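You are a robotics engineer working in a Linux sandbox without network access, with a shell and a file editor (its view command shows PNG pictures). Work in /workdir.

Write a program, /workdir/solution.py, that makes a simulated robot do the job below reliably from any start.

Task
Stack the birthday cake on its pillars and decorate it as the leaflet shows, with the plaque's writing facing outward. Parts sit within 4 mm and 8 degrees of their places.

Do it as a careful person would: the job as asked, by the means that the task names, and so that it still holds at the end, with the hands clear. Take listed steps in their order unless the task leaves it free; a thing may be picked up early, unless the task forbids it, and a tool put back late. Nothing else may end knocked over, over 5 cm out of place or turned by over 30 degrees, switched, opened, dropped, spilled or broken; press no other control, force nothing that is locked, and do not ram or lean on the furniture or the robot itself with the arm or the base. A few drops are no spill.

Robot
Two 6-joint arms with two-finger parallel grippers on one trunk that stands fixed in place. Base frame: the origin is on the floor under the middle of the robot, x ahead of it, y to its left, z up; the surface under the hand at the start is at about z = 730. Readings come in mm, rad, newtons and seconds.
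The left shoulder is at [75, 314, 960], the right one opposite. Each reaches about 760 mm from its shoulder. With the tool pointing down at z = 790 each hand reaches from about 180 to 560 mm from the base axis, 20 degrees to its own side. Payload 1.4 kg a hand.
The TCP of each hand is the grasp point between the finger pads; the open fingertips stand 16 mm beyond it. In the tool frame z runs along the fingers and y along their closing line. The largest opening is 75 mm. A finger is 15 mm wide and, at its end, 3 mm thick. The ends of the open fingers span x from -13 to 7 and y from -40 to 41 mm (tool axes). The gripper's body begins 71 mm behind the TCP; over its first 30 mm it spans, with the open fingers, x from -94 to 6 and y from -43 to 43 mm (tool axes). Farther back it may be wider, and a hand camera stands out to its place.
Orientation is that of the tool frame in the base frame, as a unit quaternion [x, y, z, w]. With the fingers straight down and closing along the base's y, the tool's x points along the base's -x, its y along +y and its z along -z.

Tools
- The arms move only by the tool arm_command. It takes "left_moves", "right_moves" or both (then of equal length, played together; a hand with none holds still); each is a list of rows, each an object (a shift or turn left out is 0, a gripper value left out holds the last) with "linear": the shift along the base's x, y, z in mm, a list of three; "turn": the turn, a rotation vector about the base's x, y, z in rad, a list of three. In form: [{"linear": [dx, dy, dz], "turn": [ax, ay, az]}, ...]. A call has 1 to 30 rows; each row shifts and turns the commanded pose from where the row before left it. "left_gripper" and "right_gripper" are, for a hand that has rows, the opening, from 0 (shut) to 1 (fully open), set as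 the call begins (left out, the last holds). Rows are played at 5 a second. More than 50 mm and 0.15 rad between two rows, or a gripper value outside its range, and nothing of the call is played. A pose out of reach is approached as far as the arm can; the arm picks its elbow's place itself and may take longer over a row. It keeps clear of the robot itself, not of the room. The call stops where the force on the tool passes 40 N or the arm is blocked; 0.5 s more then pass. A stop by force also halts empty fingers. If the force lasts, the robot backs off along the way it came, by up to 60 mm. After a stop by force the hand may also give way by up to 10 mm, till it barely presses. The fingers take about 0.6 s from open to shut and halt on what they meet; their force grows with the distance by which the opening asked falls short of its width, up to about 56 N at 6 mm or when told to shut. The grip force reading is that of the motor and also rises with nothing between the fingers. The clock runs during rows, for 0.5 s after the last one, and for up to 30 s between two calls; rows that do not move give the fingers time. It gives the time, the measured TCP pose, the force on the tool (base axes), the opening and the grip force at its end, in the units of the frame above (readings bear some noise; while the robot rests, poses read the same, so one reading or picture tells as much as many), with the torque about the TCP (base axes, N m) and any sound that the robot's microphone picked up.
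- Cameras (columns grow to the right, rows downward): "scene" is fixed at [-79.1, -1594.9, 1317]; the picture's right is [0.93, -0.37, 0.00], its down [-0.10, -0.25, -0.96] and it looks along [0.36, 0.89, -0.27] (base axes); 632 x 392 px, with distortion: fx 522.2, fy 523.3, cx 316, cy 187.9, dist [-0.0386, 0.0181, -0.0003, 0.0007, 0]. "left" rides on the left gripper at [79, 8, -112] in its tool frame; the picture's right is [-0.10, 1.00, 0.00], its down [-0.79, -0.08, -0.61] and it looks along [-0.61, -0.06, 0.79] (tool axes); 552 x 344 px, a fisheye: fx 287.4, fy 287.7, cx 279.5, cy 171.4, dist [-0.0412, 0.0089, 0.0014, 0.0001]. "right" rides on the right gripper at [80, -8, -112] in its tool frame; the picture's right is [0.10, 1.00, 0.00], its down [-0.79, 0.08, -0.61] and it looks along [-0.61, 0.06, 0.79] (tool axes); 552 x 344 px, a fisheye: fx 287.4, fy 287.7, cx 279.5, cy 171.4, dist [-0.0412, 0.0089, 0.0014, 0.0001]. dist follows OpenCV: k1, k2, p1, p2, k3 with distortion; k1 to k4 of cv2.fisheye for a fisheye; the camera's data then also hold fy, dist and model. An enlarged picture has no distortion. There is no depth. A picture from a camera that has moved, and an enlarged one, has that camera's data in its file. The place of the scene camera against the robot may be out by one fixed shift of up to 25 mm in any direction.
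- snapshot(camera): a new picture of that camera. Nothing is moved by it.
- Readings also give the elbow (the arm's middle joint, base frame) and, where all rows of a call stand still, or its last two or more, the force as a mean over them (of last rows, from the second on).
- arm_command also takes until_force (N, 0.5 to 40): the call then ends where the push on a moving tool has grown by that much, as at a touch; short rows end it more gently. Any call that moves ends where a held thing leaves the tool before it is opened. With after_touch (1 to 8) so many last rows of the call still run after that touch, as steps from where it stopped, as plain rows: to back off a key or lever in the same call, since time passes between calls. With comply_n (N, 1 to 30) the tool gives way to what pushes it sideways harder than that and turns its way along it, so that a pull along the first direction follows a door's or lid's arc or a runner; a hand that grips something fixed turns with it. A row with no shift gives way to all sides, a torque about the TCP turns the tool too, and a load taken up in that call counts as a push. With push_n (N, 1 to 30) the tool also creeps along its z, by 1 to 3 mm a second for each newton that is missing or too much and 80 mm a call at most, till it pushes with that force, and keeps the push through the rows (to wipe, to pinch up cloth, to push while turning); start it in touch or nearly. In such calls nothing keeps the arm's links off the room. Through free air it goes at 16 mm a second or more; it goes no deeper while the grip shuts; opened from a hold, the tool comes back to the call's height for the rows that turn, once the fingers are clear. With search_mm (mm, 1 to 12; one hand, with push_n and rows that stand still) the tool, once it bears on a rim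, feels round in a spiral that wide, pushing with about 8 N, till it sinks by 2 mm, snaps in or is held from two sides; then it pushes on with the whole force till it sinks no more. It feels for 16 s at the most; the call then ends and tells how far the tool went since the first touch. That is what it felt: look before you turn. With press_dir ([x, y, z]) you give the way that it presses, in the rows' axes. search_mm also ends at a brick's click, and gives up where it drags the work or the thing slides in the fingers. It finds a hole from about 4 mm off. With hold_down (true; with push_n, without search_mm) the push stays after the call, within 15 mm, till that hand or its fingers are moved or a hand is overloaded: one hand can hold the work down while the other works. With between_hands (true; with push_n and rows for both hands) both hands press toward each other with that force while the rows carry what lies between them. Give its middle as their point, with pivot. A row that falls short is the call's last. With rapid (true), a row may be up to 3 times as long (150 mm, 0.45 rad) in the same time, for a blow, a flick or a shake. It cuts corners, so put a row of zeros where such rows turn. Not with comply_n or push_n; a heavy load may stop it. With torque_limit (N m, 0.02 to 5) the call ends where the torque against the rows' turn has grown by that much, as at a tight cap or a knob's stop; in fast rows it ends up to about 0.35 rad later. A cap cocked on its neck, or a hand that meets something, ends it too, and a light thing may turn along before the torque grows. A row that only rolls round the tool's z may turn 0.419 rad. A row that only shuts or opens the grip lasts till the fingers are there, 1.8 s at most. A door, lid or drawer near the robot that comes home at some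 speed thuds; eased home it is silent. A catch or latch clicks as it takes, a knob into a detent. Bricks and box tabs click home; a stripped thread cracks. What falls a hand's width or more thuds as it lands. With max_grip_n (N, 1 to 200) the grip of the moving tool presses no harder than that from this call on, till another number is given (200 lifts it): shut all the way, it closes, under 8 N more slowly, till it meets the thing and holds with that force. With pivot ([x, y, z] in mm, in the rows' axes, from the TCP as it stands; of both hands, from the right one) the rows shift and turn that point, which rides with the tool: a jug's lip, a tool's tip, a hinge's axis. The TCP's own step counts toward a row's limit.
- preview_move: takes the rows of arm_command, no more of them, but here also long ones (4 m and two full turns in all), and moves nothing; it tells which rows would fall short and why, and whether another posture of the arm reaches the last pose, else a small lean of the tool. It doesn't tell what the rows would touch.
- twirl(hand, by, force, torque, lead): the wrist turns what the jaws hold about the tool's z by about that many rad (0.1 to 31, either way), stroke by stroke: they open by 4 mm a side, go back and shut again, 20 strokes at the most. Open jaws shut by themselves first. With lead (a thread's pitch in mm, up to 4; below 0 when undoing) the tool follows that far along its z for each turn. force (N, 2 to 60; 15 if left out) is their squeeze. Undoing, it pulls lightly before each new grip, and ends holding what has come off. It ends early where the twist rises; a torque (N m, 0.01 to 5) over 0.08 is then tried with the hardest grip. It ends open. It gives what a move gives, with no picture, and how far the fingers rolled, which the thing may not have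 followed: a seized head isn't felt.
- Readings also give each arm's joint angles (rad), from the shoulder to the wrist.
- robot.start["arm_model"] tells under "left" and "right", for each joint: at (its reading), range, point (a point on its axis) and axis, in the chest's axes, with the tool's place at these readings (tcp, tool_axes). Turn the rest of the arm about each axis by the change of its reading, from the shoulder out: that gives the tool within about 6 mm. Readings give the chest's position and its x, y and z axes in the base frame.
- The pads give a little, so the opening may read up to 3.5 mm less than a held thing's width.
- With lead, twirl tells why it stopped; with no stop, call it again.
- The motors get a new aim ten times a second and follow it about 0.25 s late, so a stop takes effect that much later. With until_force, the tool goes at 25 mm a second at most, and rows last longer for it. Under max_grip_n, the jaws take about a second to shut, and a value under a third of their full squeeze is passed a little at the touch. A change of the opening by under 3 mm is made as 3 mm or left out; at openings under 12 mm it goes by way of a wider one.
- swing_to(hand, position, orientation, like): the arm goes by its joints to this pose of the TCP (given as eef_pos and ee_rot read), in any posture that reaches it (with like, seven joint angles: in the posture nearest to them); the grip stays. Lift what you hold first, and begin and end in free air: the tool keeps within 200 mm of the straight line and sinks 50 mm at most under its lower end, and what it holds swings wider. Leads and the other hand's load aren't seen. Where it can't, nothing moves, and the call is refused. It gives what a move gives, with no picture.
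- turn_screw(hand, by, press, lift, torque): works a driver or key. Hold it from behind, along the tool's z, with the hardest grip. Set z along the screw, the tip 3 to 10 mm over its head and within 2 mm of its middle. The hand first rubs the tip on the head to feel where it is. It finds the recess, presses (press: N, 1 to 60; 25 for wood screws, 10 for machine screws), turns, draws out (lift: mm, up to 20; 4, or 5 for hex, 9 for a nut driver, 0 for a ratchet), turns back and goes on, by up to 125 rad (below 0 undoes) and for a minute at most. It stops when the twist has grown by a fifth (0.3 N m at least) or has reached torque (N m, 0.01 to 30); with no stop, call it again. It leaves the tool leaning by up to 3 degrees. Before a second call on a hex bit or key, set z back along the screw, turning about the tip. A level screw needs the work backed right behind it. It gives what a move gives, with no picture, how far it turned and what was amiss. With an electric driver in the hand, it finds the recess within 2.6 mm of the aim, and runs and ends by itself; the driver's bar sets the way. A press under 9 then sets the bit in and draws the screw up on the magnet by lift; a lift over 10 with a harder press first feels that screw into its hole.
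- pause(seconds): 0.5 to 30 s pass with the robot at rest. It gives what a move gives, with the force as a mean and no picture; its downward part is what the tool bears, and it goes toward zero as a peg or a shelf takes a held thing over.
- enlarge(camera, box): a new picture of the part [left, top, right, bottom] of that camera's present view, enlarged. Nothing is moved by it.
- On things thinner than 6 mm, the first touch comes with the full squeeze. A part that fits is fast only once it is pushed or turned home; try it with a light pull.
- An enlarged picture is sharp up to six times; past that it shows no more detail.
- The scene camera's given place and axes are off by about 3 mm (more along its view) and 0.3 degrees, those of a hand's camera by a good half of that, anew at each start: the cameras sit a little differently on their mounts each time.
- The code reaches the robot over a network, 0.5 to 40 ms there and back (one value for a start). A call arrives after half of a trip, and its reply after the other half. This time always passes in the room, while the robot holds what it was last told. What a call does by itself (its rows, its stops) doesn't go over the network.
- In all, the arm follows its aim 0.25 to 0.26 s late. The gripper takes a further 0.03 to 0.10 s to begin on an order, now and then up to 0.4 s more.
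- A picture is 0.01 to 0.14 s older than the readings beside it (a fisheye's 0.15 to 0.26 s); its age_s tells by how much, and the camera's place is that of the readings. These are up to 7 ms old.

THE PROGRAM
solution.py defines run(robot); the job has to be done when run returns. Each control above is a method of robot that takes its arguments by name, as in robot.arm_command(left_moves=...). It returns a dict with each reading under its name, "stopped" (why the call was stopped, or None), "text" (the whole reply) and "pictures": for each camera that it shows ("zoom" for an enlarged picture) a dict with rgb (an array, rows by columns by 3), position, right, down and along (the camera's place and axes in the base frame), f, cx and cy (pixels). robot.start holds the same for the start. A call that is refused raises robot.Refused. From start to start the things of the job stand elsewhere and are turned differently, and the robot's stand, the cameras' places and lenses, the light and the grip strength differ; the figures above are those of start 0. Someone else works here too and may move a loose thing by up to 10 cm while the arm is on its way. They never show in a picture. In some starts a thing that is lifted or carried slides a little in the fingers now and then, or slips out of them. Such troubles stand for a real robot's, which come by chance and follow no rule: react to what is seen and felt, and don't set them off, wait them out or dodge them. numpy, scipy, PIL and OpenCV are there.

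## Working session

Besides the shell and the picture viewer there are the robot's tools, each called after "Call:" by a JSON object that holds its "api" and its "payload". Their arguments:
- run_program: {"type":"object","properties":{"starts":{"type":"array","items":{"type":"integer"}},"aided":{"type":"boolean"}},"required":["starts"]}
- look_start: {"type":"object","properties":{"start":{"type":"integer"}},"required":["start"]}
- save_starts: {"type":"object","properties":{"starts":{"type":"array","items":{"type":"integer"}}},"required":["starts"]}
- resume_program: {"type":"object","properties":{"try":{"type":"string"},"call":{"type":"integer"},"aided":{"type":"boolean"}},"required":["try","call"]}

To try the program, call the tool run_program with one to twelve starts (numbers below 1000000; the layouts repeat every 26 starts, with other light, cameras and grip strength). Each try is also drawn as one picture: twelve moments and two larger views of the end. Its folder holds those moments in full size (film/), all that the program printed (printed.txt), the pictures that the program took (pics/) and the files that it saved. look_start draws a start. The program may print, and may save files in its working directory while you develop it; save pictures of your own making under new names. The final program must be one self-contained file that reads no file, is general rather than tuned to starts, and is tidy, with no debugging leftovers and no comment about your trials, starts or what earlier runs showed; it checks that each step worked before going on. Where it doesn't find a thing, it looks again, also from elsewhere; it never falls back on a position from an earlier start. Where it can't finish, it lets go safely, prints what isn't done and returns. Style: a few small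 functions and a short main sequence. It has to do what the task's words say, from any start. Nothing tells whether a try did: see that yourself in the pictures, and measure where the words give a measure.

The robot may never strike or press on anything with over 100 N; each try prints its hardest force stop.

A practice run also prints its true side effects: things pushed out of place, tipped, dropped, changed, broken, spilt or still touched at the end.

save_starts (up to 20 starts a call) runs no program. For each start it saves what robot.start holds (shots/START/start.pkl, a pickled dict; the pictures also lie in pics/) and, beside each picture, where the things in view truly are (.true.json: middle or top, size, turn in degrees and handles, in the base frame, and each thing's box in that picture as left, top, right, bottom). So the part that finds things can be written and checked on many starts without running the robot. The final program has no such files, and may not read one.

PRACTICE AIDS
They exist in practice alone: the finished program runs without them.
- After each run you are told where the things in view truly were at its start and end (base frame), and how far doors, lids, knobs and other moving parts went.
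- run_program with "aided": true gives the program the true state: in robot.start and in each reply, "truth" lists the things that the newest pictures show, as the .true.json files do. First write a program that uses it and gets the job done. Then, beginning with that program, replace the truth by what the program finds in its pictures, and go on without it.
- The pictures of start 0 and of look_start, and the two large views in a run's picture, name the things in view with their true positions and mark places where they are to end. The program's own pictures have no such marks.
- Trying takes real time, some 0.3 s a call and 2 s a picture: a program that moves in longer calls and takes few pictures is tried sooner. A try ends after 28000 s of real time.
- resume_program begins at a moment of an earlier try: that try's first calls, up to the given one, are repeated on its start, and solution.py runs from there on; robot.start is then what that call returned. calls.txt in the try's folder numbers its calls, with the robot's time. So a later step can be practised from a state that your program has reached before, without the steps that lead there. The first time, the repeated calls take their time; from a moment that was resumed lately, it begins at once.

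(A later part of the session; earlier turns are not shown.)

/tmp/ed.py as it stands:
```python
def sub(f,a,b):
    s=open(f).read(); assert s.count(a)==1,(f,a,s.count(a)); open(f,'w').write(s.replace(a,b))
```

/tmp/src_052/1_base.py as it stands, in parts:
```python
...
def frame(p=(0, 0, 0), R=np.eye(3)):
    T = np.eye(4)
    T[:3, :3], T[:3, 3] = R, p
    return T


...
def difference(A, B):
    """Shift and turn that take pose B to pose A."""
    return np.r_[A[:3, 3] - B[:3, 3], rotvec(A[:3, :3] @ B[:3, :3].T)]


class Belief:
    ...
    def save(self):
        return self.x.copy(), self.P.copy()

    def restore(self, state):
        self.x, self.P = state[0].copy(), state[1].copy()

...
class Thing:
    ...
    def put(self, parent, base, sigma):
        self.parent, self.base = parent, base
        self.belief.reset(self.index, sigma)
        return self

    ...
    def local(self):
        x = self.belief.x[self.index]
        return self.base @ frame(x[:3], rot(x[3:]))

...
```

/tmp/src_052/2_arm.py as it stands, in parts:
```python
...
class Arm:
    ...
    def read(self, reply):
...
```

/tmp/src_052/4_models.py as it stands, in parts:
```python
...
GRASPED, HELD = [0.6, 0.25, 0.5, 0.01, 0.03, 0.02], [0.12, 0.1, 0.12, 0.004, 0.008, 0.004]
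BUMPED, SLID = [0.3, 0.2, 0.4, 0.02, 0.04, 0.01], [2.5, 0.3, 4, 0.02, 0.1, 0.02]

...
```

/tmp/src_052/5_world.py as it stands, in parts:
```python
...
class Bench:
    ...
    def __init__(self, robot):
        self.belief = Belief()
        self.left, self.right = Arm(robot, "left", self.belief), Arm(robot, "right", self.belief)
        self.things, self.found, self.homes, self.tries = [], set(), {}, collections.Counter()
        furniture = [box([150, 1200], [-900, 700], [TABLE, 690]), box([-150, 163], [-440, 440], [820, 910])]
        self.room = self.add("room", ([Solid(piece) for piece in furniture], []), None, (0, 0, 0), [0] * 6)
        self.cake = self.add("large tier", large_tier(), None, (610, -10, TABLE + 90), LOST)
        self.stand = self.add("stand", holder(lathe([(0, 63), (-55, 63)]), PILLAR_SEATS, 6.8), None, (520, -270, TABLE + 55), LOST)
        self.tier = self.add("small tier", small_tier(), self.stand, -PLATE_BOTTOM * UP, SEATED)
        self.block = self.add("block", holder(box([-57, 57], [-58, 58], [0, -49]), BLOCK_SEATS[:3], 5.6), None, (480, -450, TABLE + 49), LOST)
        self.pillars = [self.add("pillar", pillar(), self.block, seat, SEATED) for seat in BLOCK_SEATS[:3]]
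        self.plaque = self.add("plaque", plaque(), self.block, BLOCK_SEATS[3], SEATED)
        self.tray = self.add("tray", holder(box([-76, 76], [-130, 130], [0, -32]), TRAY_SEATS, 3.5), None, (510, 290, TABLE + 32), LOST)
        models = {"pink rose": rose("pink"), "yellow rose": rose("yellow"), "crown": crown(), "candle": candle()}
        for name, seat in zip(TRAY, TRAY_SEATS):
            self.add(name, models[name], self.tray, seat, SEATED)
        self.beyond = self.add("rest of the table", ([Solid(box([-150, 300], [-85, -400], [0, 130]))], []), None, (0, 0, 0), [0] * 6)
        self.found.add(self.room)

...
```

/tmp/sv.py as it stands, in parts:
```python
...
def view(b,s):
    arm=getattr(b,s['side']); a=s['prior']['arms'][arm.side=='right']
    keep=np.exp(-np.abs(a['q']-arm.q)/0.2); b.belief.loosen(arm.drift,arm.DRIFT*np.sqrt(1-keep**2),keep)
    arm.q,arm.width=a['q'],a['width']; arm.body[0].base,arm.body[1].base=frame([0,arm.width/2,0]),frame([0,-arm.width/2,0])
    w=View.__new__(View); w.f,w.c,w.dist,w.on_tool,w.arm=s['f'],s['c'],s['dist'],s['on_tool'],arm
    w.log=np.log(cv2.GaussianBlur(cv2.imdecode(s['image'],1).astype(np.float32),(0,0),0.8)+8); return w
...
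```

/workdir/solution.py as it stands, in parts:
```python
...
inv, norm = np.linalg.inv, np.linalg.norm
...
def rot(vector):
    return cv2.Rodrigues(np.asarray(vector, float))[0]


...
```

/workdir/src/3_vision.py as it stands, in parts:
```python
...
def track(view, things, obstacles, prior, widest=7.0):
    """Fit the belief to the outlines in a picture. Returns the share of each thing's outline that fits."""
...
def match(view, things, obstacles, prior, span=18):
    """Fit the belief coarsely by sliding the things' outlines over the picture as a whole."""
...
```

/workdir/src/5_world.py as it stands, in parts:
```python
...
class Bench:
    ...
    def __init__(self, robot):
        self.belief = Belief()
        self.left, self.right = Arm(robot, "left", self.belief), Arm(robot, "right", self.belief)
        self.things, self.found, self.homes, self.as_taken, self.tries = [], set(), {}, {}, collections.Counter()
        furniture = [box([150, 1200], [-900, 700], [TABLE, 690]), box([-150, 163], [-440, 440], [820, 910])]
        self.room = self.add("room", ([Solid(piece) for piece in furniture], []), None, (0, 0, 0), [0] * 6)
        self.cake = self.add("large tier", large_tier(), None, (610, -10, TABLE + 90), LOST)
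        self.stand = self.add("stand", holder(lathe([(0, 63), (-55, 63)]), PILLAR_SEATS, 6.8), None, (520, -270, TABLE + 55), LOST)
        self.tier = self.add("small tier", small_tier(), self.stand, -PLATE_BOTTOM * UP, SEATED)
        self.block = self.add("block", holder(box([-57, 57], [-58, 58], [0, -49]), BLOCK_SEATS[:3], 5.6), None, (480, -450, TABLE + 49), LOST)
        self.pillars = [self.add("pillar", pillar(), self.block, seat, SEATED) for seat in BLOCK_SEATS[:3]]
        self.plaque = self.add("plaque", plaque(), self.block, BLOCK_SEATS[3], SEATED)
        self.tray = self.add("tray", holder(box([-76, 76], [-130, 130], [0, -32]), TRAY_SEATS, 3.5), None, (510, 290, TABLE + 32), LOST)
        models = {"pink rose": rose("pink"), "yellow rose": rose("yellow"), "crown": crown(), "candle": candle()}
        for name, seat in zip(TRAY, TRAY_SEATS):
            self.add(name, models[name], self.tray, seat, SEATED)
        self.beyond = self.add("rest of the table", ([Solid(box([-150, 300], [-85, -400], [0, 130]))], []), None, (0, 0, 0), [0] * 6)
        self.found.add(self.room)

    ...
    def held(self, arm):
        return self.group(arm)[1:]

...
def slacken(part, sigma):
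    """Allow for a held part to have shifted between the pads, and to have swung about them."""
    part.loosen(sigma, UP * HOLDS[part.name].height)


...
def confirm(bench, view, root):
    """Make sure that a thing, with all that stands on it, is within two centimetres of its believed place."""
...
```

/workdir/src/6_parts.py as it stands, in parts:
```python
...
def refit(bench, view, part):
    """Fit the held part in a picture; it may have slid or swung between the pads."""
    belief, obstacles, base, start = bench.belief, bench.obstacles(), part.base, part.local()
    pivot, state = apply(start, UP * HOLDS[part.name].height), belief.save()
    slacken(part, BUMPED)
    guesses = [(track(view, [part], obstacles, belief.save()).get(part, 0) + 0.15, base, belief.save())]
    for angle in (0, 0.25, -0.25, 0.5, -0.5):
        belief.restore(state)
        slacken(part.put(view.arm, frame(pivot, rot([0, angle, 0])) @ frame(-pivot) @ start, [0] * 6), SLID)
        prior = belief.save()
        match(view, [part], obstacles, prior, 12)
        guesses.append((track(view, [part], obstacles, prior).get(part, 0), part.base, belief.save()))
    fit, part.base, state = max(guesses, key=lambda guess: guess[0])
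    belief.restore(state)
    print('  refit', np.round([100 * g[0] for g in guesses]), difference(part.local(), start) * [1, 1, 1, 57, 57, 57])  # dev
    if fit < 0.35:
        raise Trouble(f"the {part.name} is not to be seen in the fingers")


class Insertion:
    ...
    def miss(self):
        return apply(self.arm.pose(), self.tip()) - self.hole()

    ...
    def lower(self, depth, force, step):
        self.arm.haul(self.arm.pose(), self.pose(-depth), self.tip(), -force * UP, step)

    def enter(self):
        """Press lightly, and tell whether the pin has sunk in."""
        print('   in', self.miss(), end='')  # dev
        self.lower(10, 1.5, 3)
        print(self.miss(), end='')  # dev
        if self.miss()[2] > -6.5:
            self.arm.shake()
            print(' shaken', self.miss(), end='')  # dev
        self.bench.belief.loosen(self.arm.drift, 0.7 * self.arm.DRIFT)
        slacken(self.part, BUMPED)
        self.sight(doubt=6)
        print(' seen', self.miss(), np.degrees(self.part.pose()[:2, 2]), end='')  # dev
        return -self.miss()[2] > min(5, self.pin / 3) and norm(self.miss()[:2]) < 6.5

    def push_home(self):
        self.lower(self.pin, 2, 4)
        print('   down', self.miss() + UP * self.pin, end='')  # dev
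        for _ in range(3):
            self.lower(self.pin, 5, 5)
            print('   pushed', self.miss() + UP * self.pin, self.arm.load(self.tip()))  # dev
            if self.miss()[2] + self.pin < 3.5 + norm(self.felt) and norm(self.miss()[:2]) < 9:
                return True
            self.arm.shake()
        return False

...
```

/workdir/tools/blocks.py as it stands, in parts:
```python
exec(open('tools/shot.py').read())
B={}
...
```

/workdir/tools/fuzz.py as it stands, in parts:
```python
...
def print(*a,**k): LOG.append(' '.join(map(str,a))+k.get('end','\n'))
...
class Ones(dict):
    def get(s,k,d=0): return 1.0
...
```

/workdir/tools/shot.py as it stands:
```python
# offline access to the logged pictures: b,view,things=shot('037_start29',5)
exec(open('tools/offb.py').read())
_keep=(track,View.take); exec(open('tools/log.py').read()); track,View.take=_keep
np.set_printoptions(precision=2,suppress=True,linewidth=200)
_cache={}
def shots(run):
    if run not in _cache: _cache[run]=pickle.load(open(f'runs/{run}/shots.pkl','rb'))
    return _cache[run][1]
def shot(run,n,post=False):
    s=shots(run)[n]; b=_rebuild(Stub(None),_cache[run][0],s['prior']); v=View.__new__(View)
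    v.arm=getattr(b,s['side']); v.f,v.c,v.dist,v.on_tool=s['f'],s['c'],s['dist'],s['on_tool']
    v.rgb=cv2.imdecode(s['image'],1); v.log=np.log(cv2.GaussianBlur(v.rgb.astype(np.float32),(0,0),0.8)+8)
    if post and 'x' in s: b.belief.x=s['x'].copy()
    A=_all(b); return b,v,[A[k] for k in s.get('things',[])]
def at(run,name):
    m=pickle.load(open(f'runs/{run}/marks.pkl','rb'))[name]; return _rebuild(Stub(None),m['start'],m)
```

View /tmp/m.png

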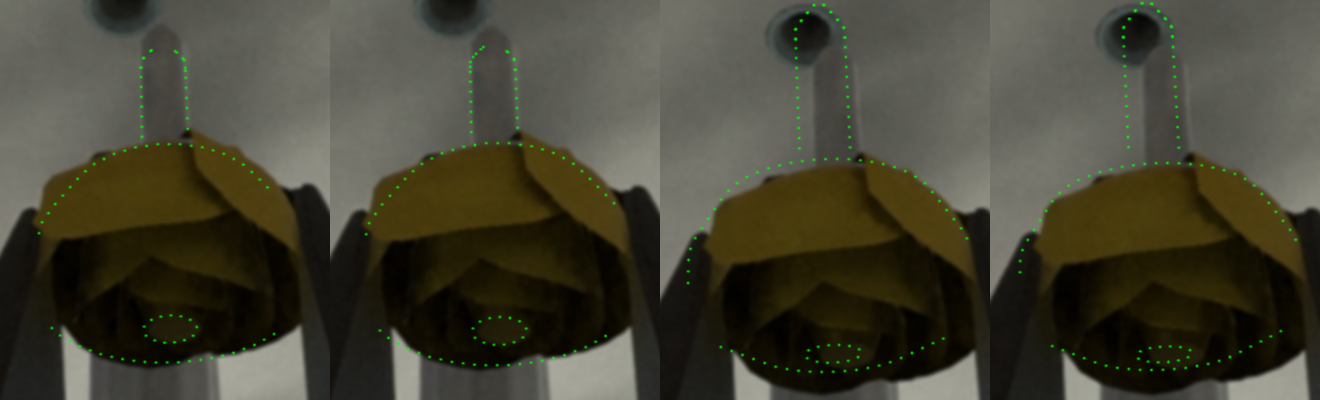

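```bash
cd /workdir; export OMP_NUM_THREADS=1; cat > /tmp/hyp3.py <<'E'
import sys,time,builtins,re,glob,random
exec(open('tools/shot.py').read())
cases=[]
for f in sorted(glob.glob('runs/049*/log.txt')+glob.glob('runs/05[015]*/log.txt')+glob.glob('runs/048*/log.txt')):
    for m in re.finditer(r'\[(\d+)\]  refit \[([^\]]*)\] \[([^\]]*)\]',open(f).read()):
        g=np.array(m[2].split(),float); cases.append((f.split('/')[1],int(m[1]),g.argmax(),g.max(),np.array(m[3].split(),float)[[0,2,4]]))
random.seed(1); cases=[c for c in cases if c[2]]+random.sample([c for c in cases if not c[2]],16); cases.sort(key=lambda c:c[:2])
k=int(sys.argv[1]); half=len(cases)//2
for run,n,idx,best,old in (cases[:half] if k==0 else cases[half:]):
    b,v,_=shot(run,n); part=b.held(v.arm)[0]
    if len(_cache)>1: _cache.pop(next(iter(_cache)))
    try: confirm(b,v,b.cake)
    except Trouble: pass
    belief,obstacles,start=b.belief,b.obstacles(),part.local(); state=belief.save(); t=time.time()
    slacken(part,BUMPED); out=[(track(v,[part],obstacles,belief.save()).get(part,0),difference(part.local(),start))]
    for dx,dz,m in [(0,0,12),(-4,5,12),(4,-5,12),(-7,0,0),(7,0,0),(0,7,0),(0,-7,0),(-6,6,0),(-6,-6,0)]:
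        belief.restore(state); slacken(part.put(v.arm,frame([dx,0,dz])@start,[0]*6),[4,0.3,4,0.02,0.025,0.02]); prior=belief.save()
        if m: match(v,[part],obstacles,prior,m)
        out.append((track(v,[part],obstacles,prior).get(part,0),difference(part.local(),start)))
    j=int(np.argmax([o[0] for o in out[1:]]))+1
    builtins.print(run[:3]+run[9:],n,part.name[:6],'old',idx,int(best),old,'new',' '.join(str(int(100*o[0])) for o in out),(out[j][1]*[1,1,1,57,57,57])[[0,2,4]].round(1),flush=True)
E
timeout 200 python3 /tmp/hyp3.py 0 > /tmp/r1.txt 2>&1 & timeout 200 python3 /tmp/hyp3.py 1 > /tmp/r2.txt 2>&1; wait; cat /tmp/r1.txt /tmp/r2.txt | tr -s ' '
grep -ho "down \[[^]]*\]" runs/04[89]*/log.txt runs/05[015]*/log.txt | sed 's/down \[//; s/\]//' | awk '{print int($3+100)-100}' | sort -n | uniq -c | tr -s ' \n' ' '
```

```text
04892 116 plaque old 1 70 [0.2 3.8 0.4] new 53 100 100 100 15 100 100 100 100 40 [0.9 5.1 1.7]
04892 169 candle old 0 93 [-1. -0.6 -0.1] new 80 80 80 80 80 79 78 81 80 78 [-0.5 -2.1 0. ]
04893 8 pillar old 1 78 [-3.5 1.4 0.7] new 61 77 70 76 79 35 59 80 68 59 [-3.5 1.4 0.6]
04893 79 pink r old 1 87 [-1.1 -2.4 0.5] new 54 88 86 87 90 32 41 88 85 46 [-1.7 -1.6 0.6]
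04894 64 pink r old 0 104 [-0.4 0.3 -2.2] new 93 93 93 89 32 30 93 51 90 53 [-0.1 0. -1.6]
04894 167 candle old 0 97 [-1.2 -0.6 -0.1] new 85 85 85 83 85 25 84 83 84 81 [-1.3 -0.8 0.5]
04897 111 plaque old 3 74 [ 0.4 4.4 -1.9] new 48 100 100 100 27 100 100 41 100 35 [ 0.8 6.2 -0. ]
04899 179 candle old 0 89 [-0.9 -0.3 -0.4] new 79 79 79 79 79 28 80 79 80 80 [-0.2 -2.4 -0.2]
049100 65 pink r old 3 84 [-6.4 -2.2 -3.7] new 35 81 81 83 81 22 16 82 56 83 [-2.8 -5.6 0.4]
049103 90 yellow old 0 110 [-0.1 -0. -0.2] new 98 98 98 97 48 38 95 59 96 40 [-0.1 -0. -0.2]
049105 22 pillar old 1 68 [-3.2 -2.7 1.5] new 53 68 68 68 66 26 32 68 52 68 [-3.2 -3.1 0.8]
049105 53 pink r old 3 90 [ 0.4 7.9 -9. ] new 54 63 76 61 56 62 81 51 43 50 [ 1.2 9.3 -2. ]
049108 110 plaque old 2 69 [-0.8 5.6 -1.2] new 46 100 100 100 30 100 100 100 100 36 [-0.8 8.1 0.8]
04990 107 yellow old 1 69 [-1.6 -0.9 2.6] new 52 70 66 69 68 18 33 71 66 12 [-1.4 -1.8 0.9]
04990 210 candle old 0 81 [-0.9 -0.2 -0.8] new 69 67 67 66 69 31 67 67 67 69 [-0.6 -0.9 -0.5]
050100 77 pink r old 2 98 [-4.3 2.6 0.6] new 79 98 98 95 100 15 61 98 100 42 [-5.2 4. 1. ]
050100 116 yellow old 1 87 [-3.5 0.7 -0.2] new 58 86 86 86 83 25 45 86 84 56 [-3.2 0.4 -0.3]
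050100 237 candle old 0 75 [-2.2 -0.2 -2.1] new 63 64 67 65 67 15 60 65 67 65 [-2.7 0.4 0.1]
050103 104 yellow old 0 90 [-0.3 -0.7 0.8] new 77 76 76 74 51 32 27 71 77 17 [-0.3 -1. 0.5]
050105 49 pillar old 0 88 [-1.2 0.4 -1.2] new 76 75 74 73 43 43 47 40 73 42 [-1.3 0.8 -0.7]
050105 116 yellow old 1 72 [-3.6 -0.4 0.1] new 24 71 67 73 69 20 25 69 66 16 [-3. -1.3 0.1]
051109 50 pink r old 0 111 [-1.3 -0.3 -1.3] new 98 100 98 98 62 36 69 100 96 58 [-2. 0.8 -0.4]
051109 203 candle old 2 76 [-3.4 -1.3 0.6] new 47 70 70 69 72 19 23 71 75 74 [-3.9 0.1 0.7]
051115 88 yellow old 0 86 [-1.1 -0.5 -0.6] new 74 76 77 76 27 18 21 70 75 24 [-1.5 0.1 0.2]
051128 77 pink r old 1 98 [-3.6 0.2 -1. ] new 63 98 98 98 98 31 38 98 98 68 [-3.6 0.1 -0.9]
051128 99 yellow old 0 110 [0.3 0.2 0.5] new 98 98 98 98 80 31 98 83 98 43 [ 0.7 -0.6 0.1]
051128 115 yellow old 0 75 [-1.5 -0.5 -1.5] new 62 74 69 72 71 19 19 73 70 31 [-1.8 -1. 1.1]
055138 53 pink r old 0 108 [-0.2 -0.2 -0.4] new 92 94 92 94 57 27 67 66 92 48 [ 0.2 -0.9 -0.5]
055138 106 yellow old 0 91 [-0.6 0.1 -1.3] new 76 72 71 76 20 32 34 21 70 40 [ 1.2 -2.1 -0.3]
055151 176 candle old 0 97 [-0.8 -0.5 -0.2] new 81 77 80 84 76 28 78 83 78 80 [ 0.1 -2.9 -0.5]
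055177 66 pink r old 1 93 [-0.9 -2.5 -0.1] new 76 92 94 91 53 27 61 92 94 42 [-1.7 -1.2 0.5]
055207 57 pink r old 3 92 [-5.3 1.7 -5.7] new 64 89 89 88 84 17 40 88 86 25 [-2.5 -0.3 0.5]
055207 75 pink r old 1 91 [-3.1 0.6 0.9] new 73 90 90 90 46 23 58 89 89 52 [-3.1 0.5 0.6]
055207 104 yellow old 3 58 [-4.3 3.9 -7.7] new 33 65 60 50 64 28 34 61 55 37 [-2.8 0.1 -0.7]
 1 -8 10 -6 28 -5 62 -4 108 -3 103 -2 94 -1 62 0 11 1 3 2 3 3 1 6 
```

```bash
cd /workdir; export OMP_NUM_THREADS=1; cp /tmp/src_052/6_parts.py src/6_parts.py; python3 - <<'E'
exec(open('/tmp/ed.py').read())
sub('src/5_world.py','self.things, self.found, self.homes, self.as_taken, self.tries = [], set(), {}, {}, collections.Counter()','self.things, self.found, self.homes, self.tries = [], set(), {}, collections.Counter()')
sub('src/4_models.py','BUMPED, SLID = [0.3, 0.2, 0.4, 0.02, 0.04, 0.01], [2.5, 0.3, 4, 0.02, 0.1, 0.02]',
 'BUMPED, SLID, SWUNG = [0.3, 0.2, 0.4, 0.02, 0.04, 0.01], [4, 0.3, 4, 0.02, 0.025, 0.02], [2.5, 0.3, 4, 0.02, 0.1, 0.02]')
f='src/6_parts.py'
sub(f,'"""Fit the held part in a picture; it may have slid or swung between the pads."""','"""Fit the held part in a picture. It may have slid between the pads or, less likely, swung about them."""')
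sub(f,'''    for angle in (0, 0.25, -0.25, 0.5, -0.5):
        belief.restore(state)
        slacken(part.put(view.arm, frame(pivot, rot([0, angle, 0])) @ frame(-pivot) @ start, [0] * 6), SLID)
''','''    slides = [(frame([x, 0, z]), SLID, handicap) for x, z, handicap in ((0, 0, 0), (-4, 5, 0.03), (4, -5, 0.03))]
    swings = [(frame(pivot, rot([0, angle, 0])) @ frame(-pivot), SWUNG, 0.17) for angle in (0.25, -0.25, 0.5, -0.5)]
    for motion, sigma, handicap in slides + swings:
        belief.restore(state)
        slacken(part.put(view.arm, motion @ start, [0] * 6), sigma)
''')
sub(f,'guesses.append((track(view, [part], obstacles, prior).get(part, 0), part.base, belief.save()))','guesses.append((track(view, [part], obstacles, prior).get(part, 0) - handicap, part.base, belief.save()))')
sub(f,'> min(5, self.pin / 3) and','> min(7, 0.4 * self.pin) and')
sub(f,'''    def push_home(self):
        self.lower(self.pin, 2, 4)
''','''    def push_home(self):
        """Press firmly, but only on a part that a light push has taken nearly home."""
        self.lower(self.pin, 2, 4)
''')
sub(f,'''        for _ in range(3):
            self.lower(self.pin, 5, 5)
''','''        if self.miss()[2] + self.pin > 5 + norm(self.felt):
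            return False
        for _ in range(3):
            self.lower(self.pin, 5, 5)
''')
E
grep -n "SLID" src/[1-9]*.py | cut -c1-120; diff <(cat /tmp/src_052/[1-9]_*.py) <(cat src/[1-9]_*.py) | grep -c '^>'
./build.sh tools/dev.py tools/log.py tools/run9.py
cat > /tmp/hyp4.py <<'E'
import builtins
exec(open('tools/shot.py').read())
for run,n in [('055_start207',104),('055_start207',57),('049_start105',53),('049_start100',65),('049_start108',110),('051_start109',203),('055_start151',176),('048_start93',8)]:
    b,v,_=shot(run,n); part=b.held(v.arm)[0]; confirm(b,v,b.cake); print=builtins.print; refit(b,v,part)
E
python3 /tmp/hyp4.py & timeout 400 python3 tools/fuzz.py s 3 2>&1 | tail -3; wait
grep -ho "down \[[^]]*\]" runs/04[4-7]*/log.txt | sed 's/down \[//; s/\]//' | awk '{print int($3+100)-100}' | sort -n | uniq -c | tr -s ' \n' ' '; grep -h "down \[ *[-0-9.]* *[-0-9.]* *[3-9]\.[0-9]*\]" runs/04[4-9]*/log.txt runs/05*/log.txt | cut -c1-200 | head
cat src/[1-9]_*.py | grep -v '# dev$' > solution.py; python3 -m py_compile solution.py; python3 /tmp/lint.py; cp solution.py /tmp/solution_056.py; diff /tmp/solution_052.py solution.py | grep '^>' | cut -c1-150
```

```text
src/4_models.py:22:BUMPED, SLID, SWUNG = [0.3, 0.2, 0.4, 0.02, 0.04, 0.01], [4, 0.3, 4, 0.02, 0.025, 0.02], [2.5, 0.3, 4
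src/6_parts.py:92:    slides = [(frame([x, 0, z]), SLID, handicap) for x, z, handicap in ((0, 0, 0), (-4, 5, 0.03), (4, 
19
  refit [46. 66. 58. 48. 24. 41.  5. 32.] [-2.83  0.07  0.12  0.08 -0.69 -0.02]
  refit [76. 90. 86. 85. 69. 75. 34. 40.] [-2.54  0.14 -0.26  0.1   0.52 -0.07]
  refit [66. 64. 73. 58. 45. 73. 46. 60.] [ 2.82  0.11  7.22 -0.   -1.32  0.02]
  refit [47. 81. 79. 81. 64. 67. 30. 31.] [-4.43 -0.32 -3.54  1.48  0.29 -0.72]
  refit [ 59. 100.  97.  97.  83.  83.  83.  51.] [-0.78  0.08  8.12 -0.33  0.78  0.39]
  refit [59. 71. 67. 66. 59. 58. 57. 24.] [-3.33  0.32 -1.31 -0.06 -0.    0.03]
  refit [94. 77. 77. 81. 62. 61. 36. 38.] [-0.78 -0.92 -0.49  0.75 -0.17 -0.46]
  refit [73. 77. 67. 74. 16. 52. 21. 11.] [-3.63 -1.31  1.55  1.04  0.7  -0.84]
3 L3 108s stand 1 ok
 3 -6 4 -5 25 -4 37 -3 38 -2 36 -1 23 0 3 1    in [ 1.6 -0.3  0.7][ -3.    1.1 -14.2][70] fits 0.95 0.94 seen [ -3.1   0.2 -13.3] [1.7 0. ]   down [-2.3  0.1  3.9]   pushed [-3.3  1.7 -0.6] [ 0.5 -0.2 -5.4]
   in [-1.6 -0.7 -3. ][-1.5 -0.5 -6.3] shaken [-1.4 -0.3 -6.7][115] fits 0.71 0.12 seen [-0.5 -2.3 -7.6] [1.  0.8]   down [-2.  -1.1  3.2]   pushed [-1.  -3.3 -1.8] [ 0.2  0.2 -4.9]
   in [2.  1.8 1.1][ -5.6  -2.6 -25.9][24] fits 0.52 0.99 seen [ -3.7  -3.5 -27.4] [0.7 1.1]   down [-2.8 -2.8  3.1]   pushed [-3.3 -1.7 -9.3] [-0.3 -0.3 -3.2]
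   in [-1.4  0.4 -4.6][-0.4 -0.1 -6.7][107] fits 0.67 0.36 seen [-2.6  0.5 -5.4] [ 1.8 -0.8]   down [ 0.3 -0.9  6.1]   pushed [ 0.3 -0.3  3.4] [ 0.5 -0.5 -8.8]
unused def run
undefined set()
longest [(33, 'travel'), (26, 'outlines'), (24, 'match'), (24, 'choose'), (23, 'align'), (20, 'track'), (20, 'stack'), (20, 'shove')] 148
>     for _ in range(12):
> BUMPED, SLID, SWUNG = [0.3, 0.2, 0.4, 0.02, 0.04, 0.01], [4, 0.3, 4, 0.02, 0.025, 0.02], [2.5, 0.3, 4, 0.02, 0.1, 0.02]
> def recognise(bench, view, root, least):
>     """Seek a thing, with all that stands on it, near its believed place; at `least` so much of its outlines has to fit."""
>             if fits and np.mean(list(fits.values())) > least:
>     """Find a thing afresh, looking from one place after another. A poor likeness counts only in the last looks."""
>     looks = itertools.product(([0, 0, 0], [-90, 0, 0], [80, 0, 0], [0, 90, 0], [0, -90, 0]), (0, 25))
>     for (shift, side), least in zip(looks, np.linspace(0.6, 0.45, 10)):
>             if recognise(bench, view, root, least):
>     """Fit the held part in a picture. It may have slid between the pads or, less likely, swung about them."""
>     slides = [(frame([x, 0, z]), SLID, handicap) for x, z, handicap in ((0, 0, 0), (-4, 5, 0.03), (4, -5, 0.03))]
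>     swings = [(frame(pivot, rot([0, angle, 0])) @ frame(-pivot), SWUNG, 0.17) for angle in (0.25, -0.25, 0.5, -0.5)]
>     for motion, sigma, handicap in slides + swings:
>         slacken(part.put(view.arm, motion @ start, [0] * 6), sigma)
>         guesses.append((track(view, [part], obstacles, prior).get(part, 0) - handicap, part.base, belief.save()))
>         return -self.miss()[2] > min(7, 0.4 * self.pin) and norm(self.miss()[:2]) < 6.5
>         """Press firmly, but only on a part that a light push has taken nearly home."""
>         if self.miss()[2] + self.pin > 5 + norm(self.felt):
>             return False
```

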